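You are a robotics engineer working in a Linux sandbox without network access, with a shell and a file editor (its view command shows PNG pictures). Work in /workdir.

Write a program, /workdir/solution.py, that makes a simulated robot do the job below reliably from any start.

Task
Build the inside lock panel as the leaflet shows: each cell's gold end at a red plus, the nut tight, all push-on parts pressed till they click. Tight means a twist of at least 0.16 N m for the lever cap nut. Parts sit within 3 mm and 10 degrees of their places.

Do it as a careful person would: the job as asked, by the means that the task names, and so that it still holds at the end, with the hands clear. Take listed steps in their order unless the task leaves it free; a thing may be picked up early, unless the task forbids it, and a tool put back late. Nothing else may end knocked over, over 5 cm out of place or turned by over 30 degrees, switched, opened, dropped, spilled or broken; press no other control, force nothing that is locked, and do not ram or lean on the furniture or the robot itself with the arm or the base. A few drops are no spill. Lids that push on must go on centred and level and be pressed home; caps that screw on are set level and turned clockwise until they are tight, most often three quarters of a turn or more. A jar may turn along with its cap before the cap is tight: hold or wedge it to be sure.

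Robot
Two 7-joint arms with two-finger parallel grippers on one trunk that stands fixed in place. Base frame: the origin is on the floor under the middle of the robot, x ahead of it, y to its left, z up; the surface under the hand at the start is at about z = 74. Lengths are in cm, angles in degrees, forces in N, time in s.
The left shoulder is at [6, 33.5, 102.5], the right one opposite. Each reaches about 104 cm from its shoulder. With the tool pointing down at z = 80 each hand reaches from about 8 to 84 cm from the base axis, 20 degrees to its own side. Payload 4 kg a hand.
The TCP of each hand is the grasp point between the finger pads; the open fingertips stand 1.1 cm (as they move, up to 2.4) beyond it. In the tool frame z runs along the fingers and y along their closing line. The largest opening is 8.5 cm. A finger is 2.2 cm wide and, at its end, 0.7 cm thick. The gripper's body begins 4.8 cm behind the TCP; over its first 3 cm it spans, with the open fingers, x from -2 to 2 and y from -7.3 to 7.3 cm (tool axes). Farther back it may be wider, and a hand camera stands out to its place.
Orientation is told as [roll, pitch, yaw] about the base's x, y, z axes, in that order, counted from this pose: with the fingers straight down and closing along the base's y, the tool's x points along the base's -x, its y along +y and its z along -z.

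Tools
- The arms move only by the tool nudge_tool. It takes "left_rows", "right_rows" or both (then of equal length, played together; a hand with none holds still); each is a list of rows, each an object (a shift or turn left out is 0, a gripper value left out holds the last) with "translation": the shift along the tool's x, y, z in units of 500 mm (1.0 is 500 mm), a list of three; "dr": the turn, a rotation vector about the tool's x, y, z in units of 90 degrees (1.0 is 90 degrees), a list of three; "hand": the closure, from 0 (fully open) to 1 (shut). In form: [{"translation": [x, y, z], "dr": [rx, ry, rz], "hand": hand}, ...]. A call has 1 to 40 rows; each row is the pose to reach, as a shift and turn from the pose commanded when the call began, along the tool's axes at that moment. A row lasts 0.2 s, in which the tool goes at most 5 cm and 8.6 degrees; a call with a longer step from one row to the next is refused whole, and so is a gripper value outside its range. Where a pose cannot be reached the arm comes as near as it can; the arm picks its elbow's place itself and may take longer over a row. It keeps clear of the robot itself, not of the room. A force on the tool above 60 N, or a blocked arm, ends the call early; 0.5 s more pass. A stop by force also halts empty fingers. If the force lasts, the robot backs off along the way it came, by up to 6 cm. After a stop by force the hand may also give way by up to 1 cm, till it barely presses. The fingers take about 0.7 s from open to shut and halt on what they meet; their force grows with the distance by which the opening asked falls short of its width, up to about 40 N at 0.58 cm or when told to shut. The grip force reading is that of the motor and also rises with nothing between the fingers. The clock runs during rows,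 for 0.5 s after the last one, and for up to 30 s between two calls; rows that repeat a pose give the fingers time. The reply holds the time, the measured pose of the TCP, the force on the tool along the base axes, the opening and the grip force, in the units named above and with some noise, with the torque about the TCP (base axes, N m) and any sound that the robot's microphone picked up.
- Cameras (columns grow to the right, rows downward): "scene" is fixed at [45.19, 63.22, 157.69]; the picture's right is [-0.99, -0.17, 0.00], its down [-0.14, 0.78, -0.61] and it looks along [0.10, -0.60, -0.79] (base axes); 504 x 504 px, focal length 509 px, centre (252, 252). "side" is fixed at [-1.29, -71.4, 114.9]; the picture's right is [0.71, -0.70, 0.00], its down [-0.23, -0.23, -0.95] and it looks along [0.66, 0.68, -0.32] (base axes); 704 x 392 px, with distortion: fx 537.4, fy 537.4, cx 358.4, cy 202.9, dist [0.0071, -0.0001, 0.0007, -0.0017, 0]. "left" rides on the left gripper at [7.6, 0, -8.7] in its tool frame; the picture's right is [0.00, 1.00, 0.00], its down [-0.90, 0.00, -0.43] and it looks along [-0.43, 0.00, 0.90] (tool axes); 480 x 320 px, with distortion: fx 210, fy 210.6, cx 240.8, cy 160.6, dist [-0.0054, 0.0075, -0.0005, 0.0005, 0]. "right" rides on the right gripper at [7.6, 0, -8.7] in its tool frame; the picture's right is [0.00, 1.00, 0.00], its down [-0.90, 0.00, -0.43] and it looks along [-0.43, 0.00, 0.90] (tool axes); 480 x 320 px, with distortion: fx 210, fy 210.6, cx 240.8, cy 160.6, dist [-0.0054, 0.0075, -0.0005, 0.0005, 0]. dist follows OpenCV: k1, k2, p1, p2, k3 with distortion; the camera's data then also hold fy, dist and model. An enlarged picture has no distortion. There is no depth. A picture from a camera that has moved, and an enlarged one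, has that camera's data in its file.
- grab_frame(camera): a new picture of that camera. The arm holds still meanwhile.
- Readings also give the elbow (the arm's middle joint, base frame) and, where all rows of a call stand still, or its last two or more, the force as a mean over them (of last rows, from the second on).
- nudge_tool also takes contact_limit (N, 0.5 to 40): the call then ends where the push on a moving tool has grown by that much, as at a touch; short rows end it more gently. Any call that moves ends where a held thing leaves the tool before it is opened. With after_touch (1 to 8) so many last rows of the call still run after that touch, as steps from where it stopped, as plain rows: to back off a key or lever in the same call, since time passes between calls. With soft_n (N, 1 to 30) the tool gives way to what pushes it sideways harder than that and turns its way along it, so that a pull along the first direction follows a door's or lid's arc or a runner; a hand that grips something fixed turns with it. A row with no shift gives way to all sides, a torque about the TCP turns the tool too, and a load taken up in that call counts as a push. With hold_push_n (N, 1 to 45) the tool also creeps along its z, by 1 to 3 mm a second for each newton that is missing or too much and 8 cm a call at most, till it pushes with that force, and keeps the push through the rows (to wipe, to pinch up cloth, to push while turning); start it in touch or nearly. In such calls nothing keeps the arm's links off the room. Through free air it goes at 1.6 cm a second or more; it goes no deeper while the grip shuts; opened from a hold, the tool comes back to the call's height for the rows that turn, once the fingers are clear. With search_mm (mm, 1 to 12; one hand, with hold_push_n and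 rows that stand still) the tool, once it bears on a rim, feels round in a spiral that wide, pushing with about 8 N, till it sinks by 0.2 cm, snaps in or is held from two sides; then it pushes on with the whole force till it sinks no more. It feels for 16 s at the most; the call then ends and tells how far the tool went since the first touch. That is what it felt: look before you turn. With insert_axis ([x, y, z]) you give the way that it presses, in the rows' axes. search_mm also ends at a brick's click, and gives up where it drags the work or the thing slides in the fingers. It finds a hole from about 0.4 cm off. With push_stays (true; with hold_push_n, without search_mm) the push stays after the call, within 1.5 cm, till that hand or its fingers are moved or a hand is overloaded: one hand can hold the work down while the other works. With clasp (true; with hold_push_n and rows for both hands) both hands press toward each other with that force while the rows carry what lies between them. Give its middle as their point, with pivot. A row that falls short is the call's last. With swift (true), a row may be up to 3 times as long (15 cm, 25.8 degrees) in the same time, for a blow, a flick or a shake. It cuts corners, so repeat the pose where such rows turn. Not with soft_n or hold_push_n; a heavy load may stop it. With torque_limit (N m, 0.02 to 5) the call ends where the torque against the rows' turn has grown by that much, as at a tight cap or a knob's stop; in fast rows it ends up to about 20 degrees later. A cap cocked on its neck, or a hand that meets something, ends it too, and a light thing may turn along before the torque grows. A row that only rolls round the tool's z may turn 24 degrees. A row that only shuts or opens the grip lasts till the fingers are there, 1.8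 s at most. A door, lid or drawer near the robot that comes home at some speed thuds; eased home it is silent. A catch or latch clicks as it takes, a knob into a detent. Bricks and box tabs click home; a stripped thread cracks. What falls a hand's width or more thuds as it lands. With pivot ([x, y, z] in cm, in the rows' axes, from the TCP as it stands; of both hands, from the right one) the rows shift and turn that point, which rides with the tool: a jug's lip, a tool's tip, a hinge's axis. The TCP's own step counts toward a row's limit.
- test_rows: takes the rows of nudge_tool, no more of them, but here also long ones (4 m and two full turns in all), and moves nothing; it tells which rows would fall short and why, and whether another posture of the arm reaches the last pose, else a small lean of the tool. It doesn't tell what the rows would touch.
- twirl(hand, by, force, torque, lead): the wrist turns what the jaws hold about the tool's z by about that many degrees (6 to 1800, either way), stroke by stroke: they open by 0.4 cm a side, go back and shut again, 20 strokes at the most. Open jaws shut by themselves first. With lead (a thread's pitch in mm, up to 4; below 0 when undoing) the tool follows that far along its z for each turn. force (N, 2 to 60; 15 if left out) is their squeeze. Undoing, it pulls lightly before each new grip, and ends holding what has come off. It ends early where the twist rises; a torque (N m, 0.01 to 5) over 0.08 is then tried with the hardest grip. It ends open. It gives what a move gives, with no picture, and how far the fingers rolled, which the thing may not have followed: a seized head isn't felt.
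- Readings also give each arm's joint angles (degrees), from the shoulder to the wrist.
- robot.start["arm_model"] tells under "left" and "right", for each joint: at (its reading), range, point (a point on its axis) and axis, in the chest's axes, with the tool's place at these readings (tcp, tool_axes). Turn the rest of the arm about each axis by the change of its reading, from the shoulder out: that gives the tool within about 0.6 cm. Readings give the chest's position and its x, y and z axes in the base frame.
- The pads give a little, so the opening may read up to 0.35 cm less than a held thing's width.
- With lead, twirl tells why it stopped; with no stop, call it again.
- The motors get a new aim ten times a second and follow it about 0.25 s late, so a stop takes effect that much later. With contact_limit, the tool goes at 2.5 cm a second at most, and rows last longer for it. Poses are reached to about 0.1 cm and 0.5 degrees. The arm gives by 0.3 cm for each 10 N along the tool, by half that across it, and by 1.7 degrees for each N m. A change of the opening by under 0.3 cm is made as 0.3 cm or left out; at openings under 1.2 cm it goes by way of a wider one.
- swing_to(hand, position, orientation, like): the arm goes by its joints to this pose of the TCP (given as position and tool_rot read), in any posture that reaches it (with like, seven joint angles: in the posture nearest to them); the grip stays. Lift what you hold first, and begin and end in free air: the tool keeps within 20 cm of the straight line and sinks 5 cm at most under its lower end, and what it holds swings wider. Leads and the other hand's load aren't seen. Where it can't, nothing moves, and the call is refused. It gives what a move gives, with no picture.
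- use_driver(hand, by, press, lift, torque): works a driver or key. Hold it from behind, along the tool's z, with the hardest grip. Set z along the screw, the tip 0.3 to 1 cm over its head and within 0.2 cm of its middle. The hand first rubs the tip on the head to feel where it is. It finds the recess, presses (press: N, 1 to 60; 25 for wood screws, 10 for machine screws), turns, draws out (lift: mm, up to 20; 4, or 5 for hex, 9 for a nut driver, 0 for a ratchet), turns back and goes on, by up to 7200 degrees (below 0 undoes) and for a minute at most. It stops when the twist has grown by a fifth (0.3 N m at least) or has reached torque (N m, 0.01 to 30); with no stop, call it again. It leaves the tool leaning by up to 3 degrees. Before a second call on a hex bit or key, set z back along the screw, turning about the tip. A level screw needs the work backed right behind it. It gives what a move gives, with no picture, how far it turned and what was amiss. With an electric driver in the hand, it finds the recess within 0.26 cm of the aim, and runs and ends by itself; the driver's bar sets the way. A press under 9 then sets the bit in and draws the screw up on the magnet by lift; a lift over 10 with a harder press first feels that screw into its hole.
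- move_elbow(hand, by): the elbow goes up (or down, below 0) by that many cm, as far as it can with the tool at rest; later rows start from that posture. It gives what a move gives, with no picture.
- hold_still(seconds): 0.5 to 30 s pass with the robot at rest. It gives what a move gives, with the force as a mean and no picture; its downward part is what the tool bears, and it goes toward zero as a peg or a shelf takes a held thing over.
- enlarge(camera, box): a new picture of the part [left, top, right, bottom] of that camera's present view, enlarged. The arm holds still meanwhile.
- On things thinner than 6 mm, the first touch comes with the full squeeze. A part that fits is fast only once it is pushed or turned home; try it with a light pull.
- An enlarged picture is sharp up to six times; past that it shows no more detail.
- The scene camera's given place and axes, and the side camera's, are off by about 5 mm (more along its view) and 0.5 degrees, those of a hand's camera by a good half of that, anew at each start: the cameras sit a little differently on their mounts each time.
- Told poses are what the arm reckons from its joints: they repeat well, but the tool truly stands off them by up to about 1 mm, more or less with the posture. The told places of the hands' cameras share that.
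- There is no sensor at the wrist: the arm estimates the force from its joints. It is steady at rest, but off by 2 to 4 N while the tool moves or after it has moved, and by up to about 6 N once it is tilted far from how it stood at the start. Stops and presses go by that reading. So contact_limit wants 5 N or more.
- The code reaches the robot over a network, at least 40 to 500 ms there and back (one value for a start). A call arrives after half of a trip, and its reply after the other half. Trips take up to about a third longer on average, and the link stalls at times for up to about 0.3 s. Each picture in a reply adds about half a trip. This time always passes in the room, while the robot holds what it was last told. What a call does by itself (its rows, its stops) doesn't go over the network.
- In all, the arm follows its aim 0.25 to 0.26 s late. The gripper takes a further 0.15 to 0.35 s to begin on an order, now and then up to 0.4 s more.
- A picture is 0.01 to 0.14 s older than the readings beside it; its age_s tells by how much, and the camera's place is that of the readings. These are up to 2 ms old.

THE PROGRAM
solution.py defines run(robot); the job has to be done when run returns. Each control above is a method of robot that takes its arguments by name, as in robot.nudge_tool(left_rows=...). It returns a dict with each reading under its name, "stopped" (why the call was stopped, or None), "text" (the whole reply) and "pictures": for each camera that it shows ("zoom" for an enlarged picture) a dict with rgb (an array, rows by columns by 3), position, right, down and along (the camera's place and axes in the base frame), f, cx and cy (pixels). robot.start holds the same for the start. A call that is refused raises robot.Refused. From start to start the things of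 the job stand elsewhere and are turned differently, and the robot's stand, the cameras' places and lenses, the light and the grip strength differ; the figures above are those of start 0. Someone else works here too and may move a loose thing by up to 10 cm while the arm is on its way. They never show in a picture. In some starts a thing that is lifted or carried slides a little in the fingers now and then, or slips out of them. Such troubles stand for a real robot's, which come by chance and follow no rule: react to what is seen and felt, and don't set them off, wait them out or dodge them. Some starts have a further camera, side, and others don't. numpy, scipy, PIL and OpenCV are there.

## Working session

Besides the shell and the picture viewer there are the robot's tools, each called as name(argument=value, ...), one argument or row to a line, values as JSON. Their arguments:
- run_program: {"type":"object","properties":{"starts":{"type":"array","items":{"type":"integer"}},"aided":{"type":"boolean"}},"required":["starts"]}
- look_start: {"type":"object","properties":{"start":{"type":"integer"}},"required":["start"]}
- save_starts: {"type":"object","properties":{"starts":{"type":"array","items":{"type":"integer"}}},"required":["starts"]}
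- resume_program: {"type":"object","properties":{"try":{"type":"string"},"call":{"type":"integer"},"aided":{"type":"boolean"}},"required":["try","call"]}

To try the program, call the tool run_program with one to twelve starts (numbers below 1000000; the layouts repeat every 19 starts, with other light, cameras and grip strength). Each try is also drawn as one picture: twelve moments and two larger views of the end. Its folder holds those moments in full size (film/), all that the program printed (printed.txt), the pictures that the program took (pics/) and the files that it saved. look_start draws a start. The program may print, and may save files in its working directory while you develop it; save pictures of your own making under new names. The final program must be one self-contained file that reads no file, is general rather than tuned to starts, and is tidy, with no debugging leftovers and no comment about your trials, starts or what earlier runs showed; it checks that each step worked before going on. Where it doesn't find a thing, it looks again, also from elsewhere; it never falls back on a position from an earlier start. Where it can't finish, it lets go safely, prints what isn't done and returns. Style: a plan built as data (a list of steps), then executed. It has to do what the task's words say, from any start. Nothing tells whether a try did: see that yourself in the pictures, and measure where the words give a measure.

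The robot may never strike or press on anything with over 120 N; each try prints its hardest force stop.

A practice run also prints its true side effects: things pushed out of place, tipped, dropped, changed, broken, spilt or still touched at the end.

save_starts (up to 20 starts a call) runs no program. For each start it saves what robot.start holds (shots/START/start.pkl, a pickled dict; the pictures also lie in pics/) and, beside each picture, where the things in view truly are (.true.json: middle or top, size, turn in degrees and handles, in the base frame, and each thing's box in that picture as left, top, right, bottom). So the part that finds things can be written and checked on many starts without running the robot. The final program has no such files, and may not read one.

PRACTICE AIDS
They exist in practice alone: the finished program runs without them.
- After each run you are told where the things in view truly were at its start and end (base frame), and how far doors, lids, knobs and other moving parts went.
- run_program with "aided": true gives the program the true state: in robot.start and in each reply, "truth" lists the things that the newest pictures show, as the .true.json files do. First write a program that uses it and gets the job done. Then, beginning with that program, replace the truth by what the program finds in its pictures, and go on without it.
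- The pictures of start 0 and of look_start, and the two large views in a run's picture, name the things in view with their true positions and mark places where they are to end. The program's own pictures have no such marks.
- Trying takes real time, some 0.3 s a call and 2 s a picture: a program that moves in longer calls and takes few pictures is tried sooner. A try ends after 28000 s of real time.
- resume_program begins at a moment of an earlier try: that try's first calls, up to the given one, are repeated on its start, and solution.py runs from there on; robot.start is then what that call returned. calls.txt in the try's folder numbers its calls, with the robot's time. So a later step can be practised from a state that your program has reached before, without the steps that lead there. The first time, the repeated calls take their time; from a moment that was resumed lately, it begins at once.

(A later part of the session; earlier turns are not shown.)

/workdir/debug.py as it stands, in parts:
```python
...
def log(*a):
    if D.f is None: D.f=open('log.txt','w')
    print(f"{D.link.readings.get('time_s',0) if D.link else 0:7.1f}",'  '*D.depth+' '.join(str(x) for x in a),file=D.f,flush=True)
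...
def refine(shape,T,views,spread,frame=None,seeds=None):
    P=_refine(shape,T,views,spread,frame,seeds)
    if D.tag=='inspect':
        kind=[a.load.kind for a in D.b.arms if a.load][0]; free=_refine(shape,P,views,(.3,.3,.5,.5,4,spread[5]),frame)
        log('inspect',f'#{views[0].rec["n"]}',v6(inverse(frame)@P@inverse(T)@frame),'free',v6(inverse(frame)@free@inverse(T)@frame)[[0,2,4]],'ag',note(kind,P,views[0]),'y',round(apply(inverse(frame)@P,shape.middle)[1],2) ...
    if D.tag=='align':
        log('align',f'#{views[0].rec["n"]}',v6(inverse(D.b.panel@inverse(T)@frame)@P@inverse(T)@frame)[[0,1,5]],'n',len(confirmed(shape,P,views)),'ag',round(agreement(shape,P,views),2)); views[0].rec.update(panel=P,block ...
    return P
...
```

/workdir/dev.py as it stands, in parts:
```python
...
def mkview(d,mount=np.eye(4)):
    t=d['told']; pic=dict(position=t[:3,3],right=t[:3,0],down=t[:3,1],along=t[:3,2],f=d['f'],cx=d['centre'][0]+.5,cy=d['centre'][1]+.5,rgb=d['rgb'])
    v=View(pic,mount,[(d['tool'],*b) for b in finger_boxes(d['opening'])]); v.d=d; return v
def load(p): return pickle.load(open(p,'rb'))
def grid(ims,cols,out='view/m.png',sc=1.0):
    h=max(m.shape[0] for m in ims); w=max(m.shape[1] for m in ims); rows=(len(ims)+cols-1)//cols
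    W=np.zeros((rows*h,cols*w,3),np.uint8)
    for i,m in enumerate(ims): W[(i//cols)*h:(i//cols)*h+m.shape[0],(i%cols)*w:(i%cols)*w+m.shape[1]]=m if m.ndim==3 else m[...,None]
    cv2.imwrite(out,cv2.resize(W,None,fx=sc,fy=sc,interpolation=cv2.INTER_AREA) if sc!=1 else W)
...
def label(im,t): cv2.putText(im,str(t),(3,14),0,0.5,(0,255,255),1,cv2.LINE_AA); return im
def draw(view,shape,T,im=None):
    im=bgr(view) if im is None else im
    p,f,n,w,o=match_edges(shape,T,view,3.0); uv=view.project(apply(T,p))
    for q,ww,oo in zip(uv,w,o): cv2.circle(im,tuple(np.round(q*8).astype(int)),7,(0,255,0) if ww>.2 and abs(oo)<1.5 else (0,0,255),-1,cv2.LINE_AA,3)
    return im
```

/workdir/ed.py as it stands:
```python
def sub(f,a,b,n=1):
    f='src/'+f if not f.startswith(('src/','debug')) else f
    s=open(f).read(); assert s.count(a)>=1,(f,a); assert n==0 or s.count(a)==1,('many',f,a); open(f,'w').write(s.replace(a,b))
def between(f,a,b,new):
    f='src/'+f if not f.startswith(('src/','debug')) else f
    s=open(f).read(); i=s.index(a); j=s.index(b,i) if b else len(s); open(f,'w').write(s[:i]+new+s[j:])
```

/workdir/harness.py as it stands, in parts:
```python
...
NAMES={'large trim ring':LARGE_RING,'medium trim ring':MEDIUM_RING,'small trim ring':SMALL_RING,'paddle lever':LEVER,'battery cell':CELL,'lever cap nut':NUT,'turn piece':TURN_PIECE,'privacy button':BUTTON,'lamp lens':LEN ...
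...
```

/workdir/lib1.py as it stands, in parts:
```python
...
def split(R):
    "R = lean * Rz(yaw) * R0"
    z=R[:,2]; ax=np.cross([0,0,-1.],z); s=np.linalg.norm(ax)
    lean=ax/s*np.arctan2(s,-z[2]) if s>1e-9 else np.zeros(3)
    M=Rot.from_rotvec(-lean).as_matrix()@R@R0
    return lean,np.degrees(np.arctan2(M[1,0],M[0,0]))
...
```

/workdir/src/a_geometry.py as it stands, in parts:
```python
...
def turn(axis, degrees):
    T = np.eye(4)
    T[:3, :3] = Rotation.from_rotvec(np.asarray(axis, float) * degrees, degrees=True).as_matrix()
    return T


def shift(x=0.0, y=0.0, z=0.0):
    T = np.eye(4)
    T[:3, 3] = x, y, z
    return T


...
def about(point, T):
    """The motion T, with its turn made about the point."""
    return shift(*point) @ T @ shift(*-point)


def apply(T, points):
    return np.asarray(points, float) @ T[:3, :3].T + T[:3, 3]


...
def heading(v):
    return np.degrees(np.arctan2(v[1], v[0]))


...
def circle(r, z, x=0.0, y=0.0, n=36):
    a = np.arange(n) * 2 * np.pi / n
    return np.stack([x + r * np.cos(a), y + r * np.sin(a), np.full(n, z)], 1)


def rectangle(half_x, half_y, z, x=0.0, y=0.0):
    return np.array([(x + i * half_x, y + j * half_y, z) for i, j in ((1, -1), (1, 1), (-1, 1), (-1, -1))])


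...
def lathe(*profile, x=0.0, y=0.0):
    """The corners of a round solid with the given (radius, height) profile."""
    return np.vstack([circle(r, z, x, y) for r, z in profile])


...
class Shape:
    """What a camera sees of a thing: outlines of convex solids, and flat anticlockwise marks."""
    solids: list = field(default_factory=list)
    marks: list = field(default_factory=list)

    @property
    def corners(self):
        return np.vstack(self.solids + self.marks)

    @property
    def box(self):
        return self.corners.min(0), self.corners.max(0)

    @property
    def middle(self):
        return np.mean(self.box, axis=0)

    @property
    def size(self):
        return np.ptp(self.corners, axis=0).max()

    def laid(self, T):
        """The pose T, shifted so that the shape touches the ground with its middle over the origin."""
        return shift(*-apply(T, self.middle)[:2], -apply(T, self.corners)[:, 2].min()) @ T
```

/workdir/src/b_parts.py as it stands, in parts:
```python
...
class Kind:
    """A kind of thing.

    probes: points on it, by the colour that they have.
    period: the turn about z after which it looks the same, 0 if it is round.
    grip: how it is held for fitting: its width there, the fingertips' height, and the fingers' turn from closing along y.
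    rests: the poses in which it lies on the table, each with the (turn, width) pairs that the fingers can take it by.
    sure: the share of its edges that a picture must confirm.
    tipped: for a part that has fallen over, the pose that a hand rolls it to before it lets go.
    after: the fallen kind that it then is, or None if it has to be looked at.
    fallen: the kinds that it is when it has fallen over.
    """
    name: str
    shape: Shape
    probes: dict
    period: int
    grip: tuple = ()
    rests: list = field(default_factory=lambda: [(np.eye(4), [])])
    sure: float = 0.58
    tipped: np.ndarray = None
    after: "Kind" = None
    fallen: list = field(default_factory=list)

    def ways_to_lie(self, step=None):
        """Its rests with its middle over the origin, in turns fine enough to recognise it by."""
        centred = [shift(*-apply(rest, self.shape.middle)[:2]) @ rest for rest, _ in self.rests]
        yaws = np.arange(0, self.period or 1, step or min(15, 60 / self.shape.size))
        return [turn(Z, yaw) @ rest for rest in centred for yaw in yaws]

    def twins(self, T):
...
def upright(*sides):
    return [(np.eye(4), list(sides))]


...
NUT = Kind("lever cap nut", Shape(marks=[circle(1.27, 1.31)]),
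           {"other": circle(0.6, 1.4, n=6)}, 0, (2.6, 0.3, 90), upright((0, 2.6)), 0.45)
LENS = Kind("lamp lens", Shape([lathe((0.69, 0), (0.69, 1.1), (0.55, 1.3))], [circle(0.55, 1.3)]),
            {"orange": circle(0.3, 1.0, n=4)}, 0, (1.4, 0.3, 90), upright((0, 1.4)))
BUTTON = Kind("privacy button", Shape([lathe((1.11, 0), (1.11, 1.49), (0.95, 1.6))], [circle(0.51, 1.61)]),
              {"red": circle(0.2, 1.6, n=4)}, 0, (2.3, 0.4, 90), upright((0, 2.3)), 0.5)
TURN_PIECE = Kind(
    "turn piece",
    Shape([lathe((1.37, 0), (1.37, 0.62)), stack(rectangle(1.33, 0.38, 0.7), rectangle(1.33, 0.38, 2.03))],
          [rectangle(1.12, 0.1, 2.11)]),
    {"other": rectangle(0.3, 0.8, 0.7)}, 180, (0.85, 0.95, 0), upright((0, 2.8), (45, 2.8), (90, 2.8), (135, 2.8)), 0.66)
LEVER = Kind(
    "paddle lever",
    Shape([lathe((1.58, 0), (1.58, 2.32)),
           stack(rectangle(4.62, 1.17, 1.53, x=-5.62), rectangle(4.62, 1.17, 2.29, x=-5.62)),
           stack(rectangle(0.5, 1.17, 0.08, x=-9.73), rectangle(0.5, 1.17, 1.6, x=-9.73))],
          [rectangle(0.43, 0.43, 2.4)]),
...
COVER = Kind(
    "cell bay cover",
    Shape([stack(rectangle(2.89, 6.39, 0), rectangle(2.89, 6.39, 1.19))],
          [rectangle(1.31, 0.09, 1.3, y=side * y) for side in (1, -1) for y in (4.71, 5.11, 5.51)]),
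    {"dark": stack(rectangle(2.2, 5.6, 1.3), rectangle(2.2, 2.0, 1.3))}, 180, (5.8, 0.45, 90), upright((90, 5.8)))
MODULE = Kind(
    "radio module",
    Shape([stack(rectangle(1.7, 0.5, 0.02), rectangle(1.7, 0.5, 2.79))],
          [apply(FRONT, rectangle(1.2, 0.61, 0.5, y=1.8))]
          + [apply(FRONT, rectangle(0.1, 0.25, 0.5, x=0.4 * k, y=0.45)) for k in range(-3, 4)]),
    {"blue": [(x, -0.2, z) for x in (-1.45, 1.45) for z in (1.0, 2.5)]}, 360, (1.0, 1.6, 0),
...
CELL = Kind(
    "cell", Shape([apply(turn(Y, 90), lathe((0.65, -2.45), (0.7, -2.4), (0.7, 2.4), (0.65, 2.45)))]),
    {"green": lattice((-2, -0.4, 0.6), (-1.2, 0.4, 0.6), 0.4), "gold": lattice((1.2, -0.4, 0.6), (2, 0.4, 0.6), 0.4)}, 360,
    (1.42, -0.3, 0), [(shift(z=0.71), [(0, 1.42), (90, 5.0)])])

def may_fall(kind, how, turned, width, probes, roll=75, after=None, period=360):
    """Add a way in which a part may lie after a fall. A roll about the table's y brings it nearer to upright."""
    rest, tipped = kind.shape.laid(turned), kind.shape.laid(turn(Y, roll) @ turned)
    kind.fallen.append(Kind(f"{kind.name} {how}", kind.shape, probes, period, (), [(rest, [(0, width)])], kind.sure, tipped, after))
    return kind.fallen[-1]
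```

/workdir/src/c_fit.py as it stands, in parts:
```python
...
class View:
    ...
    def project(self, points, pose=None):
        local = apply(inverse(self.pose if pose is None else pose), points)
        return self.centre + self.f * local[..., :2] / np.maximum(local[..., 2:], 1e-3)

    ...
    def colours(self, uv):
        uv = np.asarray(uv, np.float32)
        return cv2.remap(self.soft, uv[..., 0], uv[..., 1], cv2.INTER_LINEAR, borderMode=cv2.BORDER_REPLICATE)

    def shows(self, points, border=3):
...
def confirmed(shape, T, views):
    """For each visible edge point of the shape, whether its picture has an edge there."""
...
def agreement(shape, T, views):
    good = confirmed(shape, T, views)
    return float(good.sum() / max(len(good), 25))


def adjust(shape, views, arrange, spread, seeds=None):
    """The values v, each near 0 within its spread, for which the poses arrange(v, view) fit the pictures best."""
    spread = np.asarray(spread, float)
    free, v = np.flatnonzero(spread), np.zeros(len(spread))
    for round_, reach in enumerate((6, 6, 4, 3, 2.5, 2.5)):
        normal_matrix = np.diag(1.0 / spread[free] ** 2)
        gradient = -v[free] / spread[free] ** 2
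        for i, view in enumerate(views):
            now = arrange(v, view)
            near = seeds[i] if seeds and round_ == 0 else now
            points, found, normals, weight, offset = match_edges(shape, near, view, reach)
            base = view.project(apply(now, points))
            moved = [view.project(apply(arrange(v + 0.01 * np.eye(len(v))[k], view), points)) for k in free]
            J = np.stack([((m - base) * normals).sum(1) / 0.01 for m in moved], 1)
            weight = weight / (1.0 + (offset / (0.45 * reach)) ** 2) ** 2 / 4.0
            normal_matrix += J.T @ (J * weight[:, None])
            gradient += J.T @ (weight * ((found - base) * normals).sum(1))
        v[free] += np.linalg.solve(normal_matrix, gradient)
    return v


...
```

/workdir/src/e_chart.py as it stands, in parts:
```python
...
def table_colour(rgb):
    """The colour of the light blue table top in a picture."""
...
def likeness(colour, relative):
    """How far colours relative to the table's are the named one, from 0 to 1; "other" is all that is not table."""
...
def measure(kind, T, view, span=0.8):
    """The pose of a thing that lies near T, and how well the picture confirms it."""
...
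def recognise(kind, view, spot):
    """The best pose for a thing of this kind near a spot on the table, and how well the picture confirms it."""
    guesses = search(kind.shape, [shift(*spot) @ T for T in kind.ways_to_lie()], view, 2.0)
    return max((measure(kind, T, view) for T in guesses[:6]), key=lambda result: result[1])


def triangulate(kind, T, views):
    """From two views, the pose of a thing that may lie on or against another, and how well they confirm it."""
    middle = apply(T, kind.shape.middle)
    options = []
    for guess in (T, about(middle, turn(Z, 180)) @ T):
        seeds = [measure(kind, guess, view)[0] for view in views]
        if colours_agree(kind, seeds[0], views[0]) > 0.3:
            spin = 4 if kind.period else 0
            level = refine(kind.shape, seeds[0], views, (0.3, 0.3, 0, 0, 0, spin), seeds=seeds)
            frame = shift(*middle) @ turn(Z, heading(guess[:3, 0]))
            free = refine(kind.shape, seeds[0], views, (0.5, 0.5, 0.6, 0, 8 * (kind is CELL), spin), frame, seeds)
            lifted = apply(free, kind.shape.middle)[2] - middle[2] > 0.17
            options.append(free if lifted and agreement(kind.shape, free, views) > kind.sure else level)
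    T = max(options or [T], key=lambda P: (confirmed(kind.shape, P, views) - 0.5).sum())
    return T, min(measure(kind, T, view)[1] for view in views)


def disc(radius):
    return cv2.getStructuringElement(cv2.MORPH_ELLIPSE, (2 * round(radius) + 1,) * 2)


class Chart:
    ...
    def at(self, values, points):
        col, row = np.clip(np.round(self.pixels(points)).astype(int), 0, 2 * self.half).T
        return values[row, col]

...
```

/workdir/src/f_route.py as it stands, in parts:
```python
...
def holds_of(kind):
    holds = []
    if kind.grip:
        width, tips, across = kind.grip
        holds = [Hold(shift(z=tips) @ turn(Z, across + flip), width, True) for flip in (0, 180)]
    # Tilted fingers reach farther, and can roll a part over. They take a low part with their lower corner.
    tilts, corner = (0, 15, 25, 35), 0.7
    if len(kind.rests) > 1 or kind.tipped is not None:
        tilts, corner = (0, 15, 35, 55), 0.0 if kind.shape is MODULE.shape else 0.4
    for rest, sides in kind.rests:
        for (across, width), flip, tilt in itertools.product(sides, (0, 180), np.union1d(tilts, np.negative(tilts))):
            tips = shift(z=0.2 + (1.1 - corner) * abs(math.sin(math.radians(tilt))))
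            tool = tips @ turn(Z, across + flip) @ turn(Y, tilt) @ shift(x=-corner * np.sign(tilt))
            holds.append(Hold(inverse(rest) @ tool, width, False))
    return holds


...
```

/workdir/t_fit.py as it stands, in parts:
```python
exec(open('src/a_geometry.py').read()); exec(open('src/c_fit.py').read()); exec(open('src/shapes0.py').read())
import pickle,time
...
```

View /workdir/view/m.png

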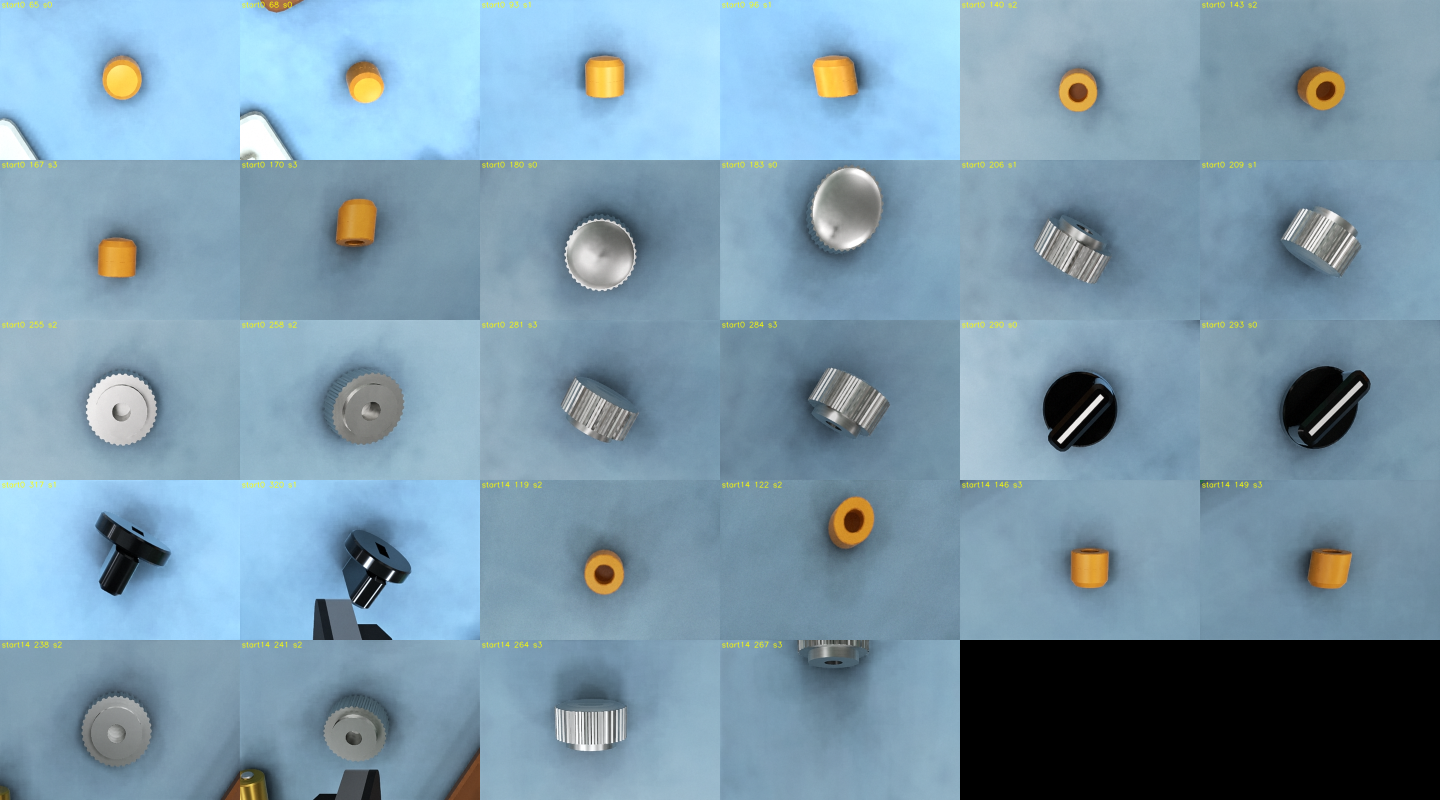

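```bash
cd /workdir && grep "recognise small" runs/027_start0/log.txt | head -3; grep -B3 "did not close on the turn" runs/027_start14/log.txt | head -4 | cut -c1-150; python3 - <<'E'
from ed import *
sub('b_parts.py','''    after: the fallen kind that it then is, or None if it has to be looked at.
''','')
sub('b_parts.py','''    after: "Kind" = None
''','')
sub('b_parts.py','[circle(0.55, 1.3)]),','[circle(0.55, 1.3), circle(0.34, 0)[::-1]]),')
sub('b_parts.py','[circle(0.51, 1.61)]),','[circle(0.51, 1.61), circle(0.3, 0)[::-1]]),')
sub('b_parts.py','[rectangle(1.12, 0.1, 2.11)]),','[rectangle(1.12, 0.1, 2.11), rectangle(0.48, 0.15, 0)[::-1]]),')
between('b_parts.py','def may_fall(',None,'''def may_fall(kind, how, turned, width, roll, probes, shape=None):
    """Add a way in which a part may lie after a fall. Rolling it about the table's y brings it nearer to upright."""
    shape = shape or kind.shape
    period = kind.period if turned[2, 2] < -0.99 else 360
    kind.fallen.append(Kind(f"{kind.name} {how}", shape, probes, period, (), [(shape.laid(turned), [(0, width)])], 0.55,
                            shape.laid(turn(Y, roll) @ turned)))


WHOLE_NUT = Shape([lathe((1.32, 0.36), (1.32, 1.32)), lathe((0.92, 0), (0.92, 0.4))], [circle(r, 0)[::-1] for r in (0.33, 0.92)])
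for how, turned in (("on its side", turn(Y, -90)), ("upside down", turn(Y, 180))):
    may_fall(LENS, how, turned, 1.4, 75, {"orange": circle(0.5, 0.4, n=6)})
    may_fall(BUTTON, how, turned, 2.3, 75, {"other": circle(0.7, 0.5, n=6)})
    may_fall(NUT, how, turned, 2.6, 90, {}, WHOLE_NUT)
may_fall(TURN_PIECE, "on its side", turn(Y, -122) @ turn(Z, 90), 2.8, 90, {"other": circle(0.3, 0.7, n=4)})
may_fall(TURN_PIECE, "on its end", turn(Y, -90), 2.75, 75, {"other": circle(0.3, 0.7, n=4)})
MODULE_BLOCK, MODULE_CORE = Shape(MODULE.shape.solids), {"blue": rectangle(0.3, 0.2, 1.4)}
may_fall(MODULE, "on a long edge", turn(Z, 90), 3.4, 90, MODULE_CORE, MODULE_BLOCK)
may_fall(MODULE, "on a short edge", turn(X, 90) @ turn(Z, 90), 2.8, 90, MODULE_CORE, MODULE_BLOCK)
''')
sub('f_route.py','0.0 if kind.shape is MODULE.shape else 0.4','0.0 if kind.shape.size > 3 else 0.4')
sub('c_fit.py','''def adjust(shape''','''def evidence(shape, T, views):
    """By how many the confirmed edge points outnumber the others."""
    return float(np.sum(2 * confirmed(shape, T, views) - 1))


def adjust(shape''')
sub('e_chart.py','key=lambda P: (confirmed(kind.shape, P, views) - 0.5).sum())','key=lambda P: evidence(kind.shape, P, views))')
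E
cat > fal0.py <<'E'
exec(open('dev.py').read()); exec(open('harness.py').read().split('class H')[0])
ims=[]
for run in sys.argv[1:]:
    d=load(f'runs/{run}/data.pkl'); vs=[v for v in d['views'] if v['tag'] in('s0','s1','s2','s3')]
    for a,b in zip(vs[::2],vs[1::2]):
        A,B=mkview(a,a['mount']),mkview(b,b['mount'])
        t=min([t for t in a['truth'] if t['name'] in NAMES],key=lambda t:np.linalg.norm(A.project(np.array(t['centre']))-(240,160))); k=NAMES[t['name']]
        spot=np.array([*t['centre'][:2],d['panel'][2,3]])+(0.5,-0.4,0); out=[]; res=[]
        for q in [k]+k.fallen:
            T,s=recognise(q,A,spot); e=evidence(q.shape,T,[A]); T2,s2=triangulate(q,T,[A,B]); e2=evidence(q.shape,T2,[A,B])
            out.append(f"{q.name[len(k.name)+1:][-6:] or 'up':6s} {s:.2f} {e:4.0f} |{s2:.2f} {e2:4.0f} y{heading(T2[:3,2]):4.0f} "); res.append((e2*(s>=q.sure),q,T2))
        print(run[4:],a['n'],k.name[:6],f"{t['tilt']:3.0f}",' '.join(out)); _,q,T=max(res,key=lambda r:r[0])
        ims+=[label(draw(A,q.shape,T),f"{a['n']} {q.name}")[:,80:400]]
grid(ims,9,sc=0.5)
E
./py fal0.py 026_start0 027_start0 027_start14
```

```text
  575.4     recognise small trim ring #323 [-14.13  18.9    0.01   0.02  -0.    -0.01] 0.39
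  586.7     recognise small trim ring #328 [-7.8  -0.95 -0.    0.02 -0.   -0.01] 0.43
  598.2     recognise small trim ring #333 [10.54  3.66  0.    0.02 -0.   -0.01] 0.59
  518.9   #283 nudge r {'contact_limit': 7} tip [-13.89  16.61   0.59] F [0.2, 1.3, 1.7] w 4.0 
  518.9     confirm #284 [-0.18  0.04  0.  ] 0.58
  520.7   #285 nudge r {} tip [-13.94  16.83   0.85] F [0.4, 0.0, 7.1] w 0.88 
  520.7 pick TROUBLE the fingers did not close on the turn piece 0
start0 65 lamp l   0 up     1.00  107 |0.96  161 y   0  s side 0.59   13 |0.46  -21 y-109  e down 0.75   49 |0.75    5 y   0 
start0 95 privac   0 up     0.67   46 |0.66   93 y   0  s side 0.52    5 |0.48  -32 y 118  e down 0.47   -8 |0.46  -19 y   0 
start0 122 privac  90 up     0.00   -2 |0.00  -69 y   0  s side 0.83   71 |0.84  160 y 119  e down 0.57   18 |0.43  -28 y 180 
start0 174 privac 180 up     0.00   -4 |0.00  -38 y   0  s side 0.52    4 |0.31  -59 y 179  e down 0.65   40 |0.52   35 y   0 
start0 201 privac  90 up     0.00   -9 |0.00  -66 y   0  s side 0.82   74 |0.82  139 y  -0  e down 0.47   -8 |0.38  -67 y 180 
start0 221 lever    0 up     0.67   28 |0.71   59 y   0  s side 0.52    5 |0.40  -64 y-101  e down 0.45  -19 |0.31 -116 y 180 
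start0 254 turn p   0 up     0.83  113 |0.81  209 y   0  s side 0.41  -29 |0.28 -103 y-126  ts end 0.42  -28 |0.38 -165 y   3 
start0 302 turn p 122 up     0.42  -27 |0.35 -121 y   0  s side 0.70   66 |0.70  116 y  60  ts end 0.57   22 |0.43  -73 y-120 
start0 311 radio   90 up     0.94  297 |0.93  574 y -53  g edge 0.49   -4 |0.00 -126 y   0  t edge 0.00   56 |0.00  -47 y 127 
start0 360 radio    0 up     0.99  153 |0.91  333 y   0  g edge 0.99  153 |0.85  254 y   0  t edge 0.57   24 |0.52   -6 y  28 
start0 410 radio   90 up     0.93  289 |0.89  498 y 150  g edge 0.00   35 |0.00  -86 y   0  t edge 0.00   34 |0.00  -83 y-120 
start0 458 radio  180 up     0.76   77 |0.68  138 y   0  g edge 0.72   67 |0.72  152 y   0  t edge 0.57   22 |0.55   11 y-150 
start0 65 lamp l   0 up     1.00  105 |0.95  175 y   0  s side 0.64   20 |0.49   28 y  81  e down 0.75   49 |0.75   39 y   0 
start0 93 lamp l  90 up     0.50    1 |0.37  -56 y   0  s side 0.80   44 |0.79   70 y-178  e down 0.45  -10 |0.41  -76 y   0 
start0 140 lamp l 180 up     0.66   32 |0.41   60 y   0  s side 0.61   15 |0.55  -36 y 169  e down 1.00   94 |1.00   98 y   0 
start0 167 lamp l  90 up     0.40  -20 |0.38  -52 y   0  s side 0.76   36 |0.74   90 y -62  e down 0.35  -29 |0.36  -48 y 180 
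start0 180 lever    0 up     0.77   45 |0.63   68 y   0  s side 0.45  -12 |0.40  -91 y 101  e down 0.36  -57 |0.37 -135 y 180 
start0 206 lever   90 up     0.40  -16 |0.39  -67 y   0  s side 0.53    8 |0.67  -48 y 121  e down 0.44  -25 |0.38 -113 y   0 
start0 255 lever  180 up     0.90   67 |0.81  -28 y   0  s side 0.51    2 |0.38 -134 y  17  e down 0.64   57 |0.65   89 y   0 
start0 281 lever   90 up     0.45   -8 |0.37  -74 y   0  s side 0.68   45 |0.53   10 y -58  e down 0.47  -12 |0.34 -110 y 180 
start0 290 turn p   0 up     0.76   88 |0.70  121 y   0  s side 0.44  -20 |0.33 -124 y 164  ts end 0.39  -39 |0.24 -194 y 111 
start0 317 turn p  90 up     0.34  -59 |0.34 -198 y   0  s side 0.34  -52 |0.28 -129 y 119  ts end 0.51    4 |0.64   60 y-149 
start14 64 lamp l   0 up     1.00  107 |1.00   91 y   0  s side 0.70   30 |0.50   25 y  94  e down 0.76   50 |0.69   59 y   0 
start14 92 lamp l  93 up     0.50   -1 |0.35  -29 y   0  s side 0.76   38 |0.63   53 y -84  e down 0.38  -24 |0.34  -53 y   0 
start14 119 lamp l 180 up     0.40  -21 |0.37    4 y   0  s side 0.55    7 |0.46  -33 y 109  e down 0.98   93 |0.98  189 y   0 
start14 146 lamp l  90 up     0.51    2 |0.49  -38 y   0  s side 0.72   31 |0.72   36 y 176  e down 0.38  -22 |0.38  -49 y   0 
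start14 162 lever    0 up     0.73   40 |0.67   59 y   0  s side 0.52    5 |0.38  -43 y -53  e down 0.50    1 |0.42 -114 y 180 
start14 189 lever   90 up     0.35  -24 |0.36   -5 y   0  s side 0.65   37 |0.52   23 y 121  e down 0.39  -42 |0.37  -90 y 180 
start14 238 lever  180 up     0.95   74 |0.87   20 y   0  s side 0.41  -21 |0.36 -111 y  96  e down 0.61   43 |0.54   30 y 180 
start14 264 lever   90 up     0.51    1 |0.41  -11 y   0  s side 0.59   21 |0.59  136 y -90  e down 0.44  -25 |0.32  -71 y   0 
start14 274 turn p   0 up     0.84  120 |0.75  150 y   0  s side 0.39  -36 |0.37 -112 y -78  ts end 0.36  -48 |0.24 -160 y-102 
```

```bash
cd /workdir && python3 - <<'E'
from ed import *
between('e_chart.py','def triangulate(','def disc(','''def triangulate(kind, T, views):
    """From two views, the pose of a thing that may lie on or against another, and how well they confirm it."""
    middle = apply(T, kind.shape.middle)
    fits = [[measure(kind, about(middle, turn(Z, yaw)) @ T, view) for view in views] for yaw in (0, 180)]
    seeds, shares = zip(*max(fits, key=lambda fit: sum(share for _, share in fit)))
    spin = 4 if kind.period else 0
    level = refine(kind.shape, seeds[0], views, (0.3, 0.3, 0, 0, 0, spin), seeds=seeds)
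    frame = shift(*middle) @ turn(Z, heading(seeds[0][:3, 0]))
    free = refine(kind.shape, seeds[0], views, (0.5, 0.5, 0.6, 0, 8 * (kind is CELL), spin), frame, seeds)
    lifted = apply(free, kind.shape.middle)[2] - middle[2] > 0.17
    T = free if lifted and agreement(kind.shape, free, views) > kind.sure else level
    return T, min(measure(kind, T, view)[1] for view in views)


''')
between('b_parts.py','WHOLE_NUT =','may_fall(TURN_PIECE, "on its side"','''for how, turned in (("on its side", turn(Y, -90)), ("upside down", turn(Y, 180))):
    may_fall(LENS, how, turned, 1.4, 75, {"orange": circle(0.5, 0.4, n=6)})
    may_fall(BUTTON, how, turned, 2.3, 75, {"other": circle(0.7, 0.5, n=6)})
NUT_SOLIDS = [lathe((1.31, 0.36), (1.31, 1.32)), lathe((0.92, 0), (0.92, 0.4))]
NUT_UNDERSIDE = [circle(r, z)[::-1] for r, z in ((0.33, 0), (0.92, 0), (1.27, 0.36))]
may_fall(NUT, "on its side", turn(Y, -90), 2.6, 75, {}, Shape(NUT_SOLIDS, NUT_UNDERSIDE[:1]))
may_fall(NUT, "upside down", turn(Y, 180), 2.6, 90, {}, Shape(marks=NUT_UNDERSIDE, hull=NUT_SOLIDS))
''')
sub('a_geometry.py','''    """What a camera sees of a thing: outlines of convex solids, and flat anticlockwise marks."""
    solids: list = field(default_factory=list)
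    marks: list = field(default_factory=list)
''','''    """What a camera sees of a thing: outlines of convex solids, and flat anticlockwise marks. The hull has no clear edges."""
    solids: list = field(default_factory=list)
    marks: list = field(default_factory=list)
    hull: list = field(default_factory=list)
''')
sub('a_geometry.py','np.vstack(self.solids + self.marks)','np.vstack(self.solids + self.marks + self.hull)')
s=open('fal0.py').read()
s=s.replace("res.append((e2*(s>=q.sure),q,T2))","res.append((e*(s>=q.sure*.9),q,T2))").replace("        ims+=[","        if q is not k: ims+=[").replace("print(run[4:]","if len(sys.argv)>9 or k in(NUT,TURN_PIECE): print(run[4:]")
s=s.replace("grid(ims,9,sc=0.5)","grid(ims,6,sc=0.75)")
open('fal0.py','w').write(s)
E
./py fal0.py 026_start0 027_start0 027_start14
```

```text
start0 221 lever    0 up     0.67   28 |0.71   59 y   0  s side 0.51    2 |0.37  -69 y -89  e down 0.47  -10 |0.47  -91 y 180 
start0 254 turn p   0 up     0.83  113 |0.81  207 y   0  s side 0.41  -29 |0.28 -103 y-126  ts end 0.42  -28 |0.38 -165 y   3 
start0 302 turn p 122 up     0.42  -27 |0.35 -121 y   0  s side 0.70   66 |0.70  116 y  60  ts end 0.57   22 |0.43  -73 y-120 
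start0 180 lever    0 up     0.77   45 |0.64   62 y   0  s side 0.46   -9 |0.43  -64 y  80  e down 0.51    2 |0.41 -101 y   0 
start0 206 lever   90 up     0.40  -16 |0.39  -73 y   0  s side 0.74   63 |0.68   51 y 119  e down 0.48   -6 |0.39  -45 y 180 
start0 255 lever  180 up     0.90   67 |0.81  -28 y   0  s side 0.48   -5 |0.39 -178 y-167  e down 0.67   60 |0.67  115 y   0 
start0 281 lever   90 up     0.45   -8 |0.35  -76 y   0  s side 0.64   34 |0.63   34 y -61  e down 0.47  -10 |0.43  -98 y 180 
start0 290 turn p   0 up     0.76   88 |0.71  117 y   0  s side 0.44  -20 |0.31 -167 y -20  ts end 0.39  -39 |0.24 -224 y -82 
start0 317 turn p  90 up     0.34  -59 |0.34 -198 y   0  s side 0.34  -52 |0.34 -175 y -69  ts end 0.51    4 |0.64   60 y-149 
start14 162 lever    0 up     0.73   40 |0.67   59 y   0  s side 0.61   29 |0.30  -68 y 152  e down 0.55   18 |0.42  -47 y 180 
start14 189 lever   90 up     0.35  -24 |0.34  -25 y   0  s side 0.65   36 |0.58   31 y 121  e down 0.38  -42 |0.39  -68 y 180 
start14 238 lever  180 up     0.95   74 |0.87   20 y   0  s side 0.48   -4 |0.38 -136 y -31  e down 0.72   74 |0.61   69 y 180 
start14 264 lever   90 up     0.51    1 |0.42  -25 y   0  s side 0.66   38 |0.61   86 y -90  e down 0.44  -20 |0.37  -51 y 180 
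start14 274 turn p   0 up     0.84  120 |0.75  150 y   0  s side 0.39  -36 |0.37 -112 y -78  ts end 0.36  -48 |0.24 -160 y-102 
```

View /workdir/view/m.png

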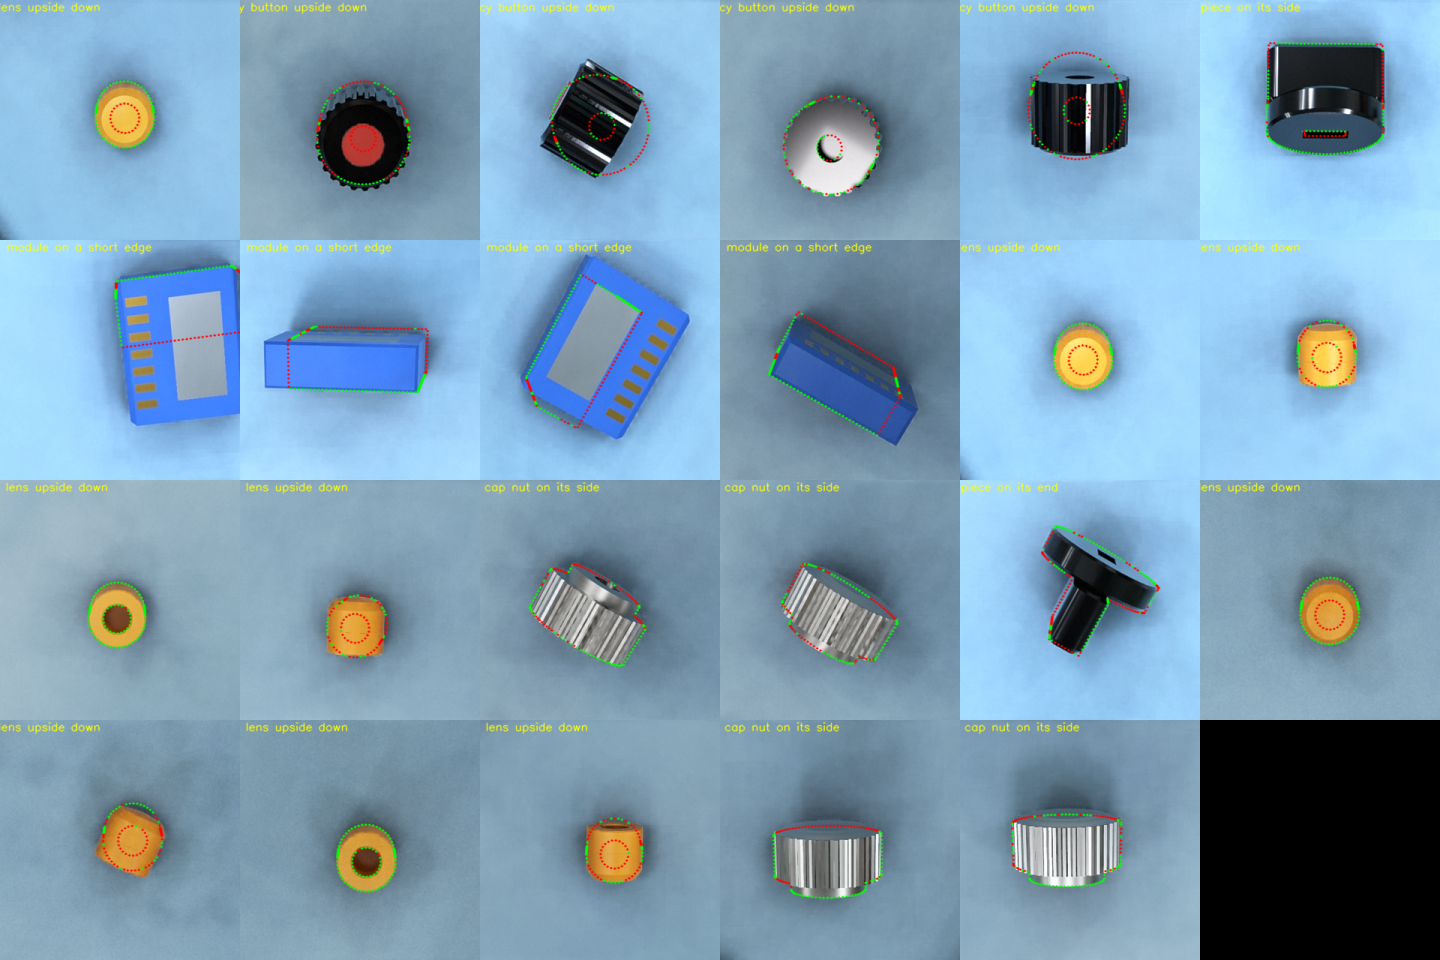

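```bash
cd /workdir && cat > c7.py <<'E'
exec(open('dev.py').read()); np.set_printoptions(precision=2,suppress=True,linewidth=200)
K={k.name:k for k in list(globals().values()) if isinstance(k,Kind)}
rows={}
for run in sorted(glob.glob('runs/01[89]_*')+glob.glob('runs/025_*')):
    d=load(run+'/data.pkl')
    for v in d['views']:
        if v['tag'] in('confirm','examine') and 'P' in v and v.get('kind') in K:
            k=K[v['kind']]; w=mkview(v,v['mount'])
            if k not in(MODULE,CELL,LENS,BUTTON,COVER,TURN_PIECE,LEVER) or agreement(k.shape,v['P'],[w])<0.7: continue
            tc=table_colour(w.rgb); res=[]
            for t in(tc,tc[1]*np.exp([-0.16,0,0.11])):
                sh=[1]
                for c,p in k.probes.items():
                    p=apply(v['P'],p); p=p[w.shows(p)]
                    if len(p): sh.append(likeness(c,w.colours(w.project(p)[None])/t).mean())
                res.append(min(sh))
            rows.setdefault(k.name,[]).append(res)
            if min(res)<0.55: print(run[5:],v['n'],k.name,np.round(res,2),tc.round(),np.log(w.colours(w.project(p)[None])[0].mean(0)/1)-np.log(w.colours(w.project(p)[None])[0].mean(0)[1]))
for k,r in rows.items(): print(k,len(r),np.percentile(r,[0,5,50],axis=0).T.ravel())
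E
./py c7.py
```

```text
018_start1 93 radio module [0.5 0.5] [123. 156. 183.] [-0.39  0.    0.55]
018_start2 70 radio module [0.5  0.78] [ 96. 120. 140.] [-0.36  0.    0.56]
018_start2 112 radio module [0.5 0.6] [103. 128. 150.] [-0.41  0.    0.6 ]
019_start10 67 radio module [0.39 0.93] [138. 174. 201.] [-0.35  0.    0.48]
019_start10 72 radio module [0.47 0.85] [ 98. 132. 164.] [-0.4   0.    0.58]
019_start10 113 radio module [0.5 0.5] [113. 140. 168.] [-0.27  0.    0.45]
019_start10 135 radio module [0.5  0.53] [127. 158. 184.] [-0.41  0.    0.6 ]
019_start11 92 radio module [0.5  0.53] [ 79. 102. 125.] [-0.34  0.    0.52]
019_start11 283 cell bay cover [0.46 0.45] [144. 177. 201.] [-0.02  0.    0.05]
019_start3 117 radio module [0.5 0.5] [115. 150. 176.] [-0.33  0.    0.49]
019_start3 154 cell [0.37 0.38] [ 88. 113. 132.] [ 0.09  0.   -0.3 ]
019_start5 98 radio module [0.38 0.72] [107. 137. 158.] [-0.34  0.    0.52]
019_start6 94 radio module [0.5 0.5] [151. 176. 192.] [-0.37  0.    0.53]
019_start6 129 cell [0.42 0.56] [205. 191. 177.] [ 0.16  0.   -0.32]
019_start9 71 radio module [0.5  0.59] [ 79.  97. 109.] [-0.34  0.    0.49]
019_start9 95 radio module [0.5 0.5] [ 78.  96. 110.] [-0.31  0.    0.45]
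019_start9 119 radio module [0.5 0.5] [ 78.  97. 110.] [-0.29  0.    0.45]
019_start9 143 radio module [0.5 0.5] [ 77.  95. 108.] [-0.32  0.    0.45]
019_start9 167 radio module [0.5 0.5] [ 82. 101. 115.] [-0.29  0.    0.45]
025_start11 110 radio module [0.5  0.51] [126. 163. 193.] [-0.42  0.    0.58]
025_start11 305 cell bay cover [0.47 0.46] [136. 167. 188.] [-0.02  0.    0.05]
025_start11 313 cell bay cover [0.25 0.25] [ 90. 119. 144.] [-0.03  0.    0.04]
025_start12 63 radio module [0.22 0.66] [153. 190. 220.] [-0.31  0.    0.46]
025_start12 69 radio module [0.09 0.41] [164. 203. 236.] [-0.28  0.    0.43]
025_start12 107 radio module [0.5 0.5] [ 94. 114. 130.] [-0.25  0.    0.42]
025_start12 129 radio module [0.5 0.5] [132. 166. 197.] [-0.32  0.    0.5 ]
025_start12 262 cell [0.31 0.56] [198. 197. 189.] [ 0.09  0.   -0.57]
025_start13 71 radio module [0.25 0.64] [ 97. 130. 155.] [-0.33  0.    0.53]
025_start13 110 radio module [0.42 0.71] [139. 178. 204.] [-0.35  0.    0.51]
025_start13 130 radio module [0.5  0.72] [120. 152. 179.] [-0.41  0.    0.57]
025_start13 166 cell [0.33 0.44] [169. 166. 156.] [ 0.09  0.   -0.29]
025_start14 71 radio module [0.5  0.52] [ 97. 120. 140.] [-0.35  0.    0.53]
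025_start14 129 cell [0.4 0.4] [ 93. 115. 131.] [ 0.06  0.   -0.21]
025_start14 264 cell [0.36 0.39] [128. 158. 178.] [ 0.05  0.   -0.2 ]
025_start15 92 radio module [0.55 0.88] [102. 133. 153.] [-0.48  0.    0.58]
025_start16 71 radio module [0.5  0.52] [ 94. 111. 126.] [-0.29  0.    0.5 ]
025_start17 92 radio module [0.49 0.69] [110. 144. 165.] [-0.42  0.    0.53]
025_start17 264 cell [0.5  0.63] [148. 180. 200.] [ 0.25  0.   -0.87]
025_start18 168 cell [0.33 0.33] [239. 243. 235.] [ 0.05  0.   -0.14]
025_start6 94 radio module [0.5 0.5] [155. 181. 196.] [-0.37  0.    0.53]
025_start6 130 cell [0.37 0.52] [202. 188. 174.] [ 0.15  0.   -0.33]
025_start7 89 radio module [0.23 0.95] [106. 136. 160.] [-0.35  0.    0.5 ]
025_start7 107 radio module [0.5  0.54] [ 86. 110. 133.] [-0.35  0.    0.5 ]
025_start9 93 radio module [0.5 0.5] [112. 137. 158.] [-0.3   0.    0.42]
025_start9 370 cell [0.36 0.42] [ 95. 118. 129.] [ 0.01  0.   -0.2 ]
radio module 212 [0.09 0.5  1.   0.41 0.5  1.  ]
cell 407 [0.31 0.67 1.   0.33 0.67 1.  ]
cell bay cover 106 [0.25 0.65 1.   0.25 0.66 1.  ]
lamp lens 88 [0.66 0.86 1.   0.72 0.87 1.  ]
privacy button 65 [1. 1. 1. 1. 1. 1.]
turn piece 64 [0.98 1.   1.   0.92 1.   1.  ]
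paddle lever 59 [1.   1.   1.   0.91 0.95 1.  ]
```

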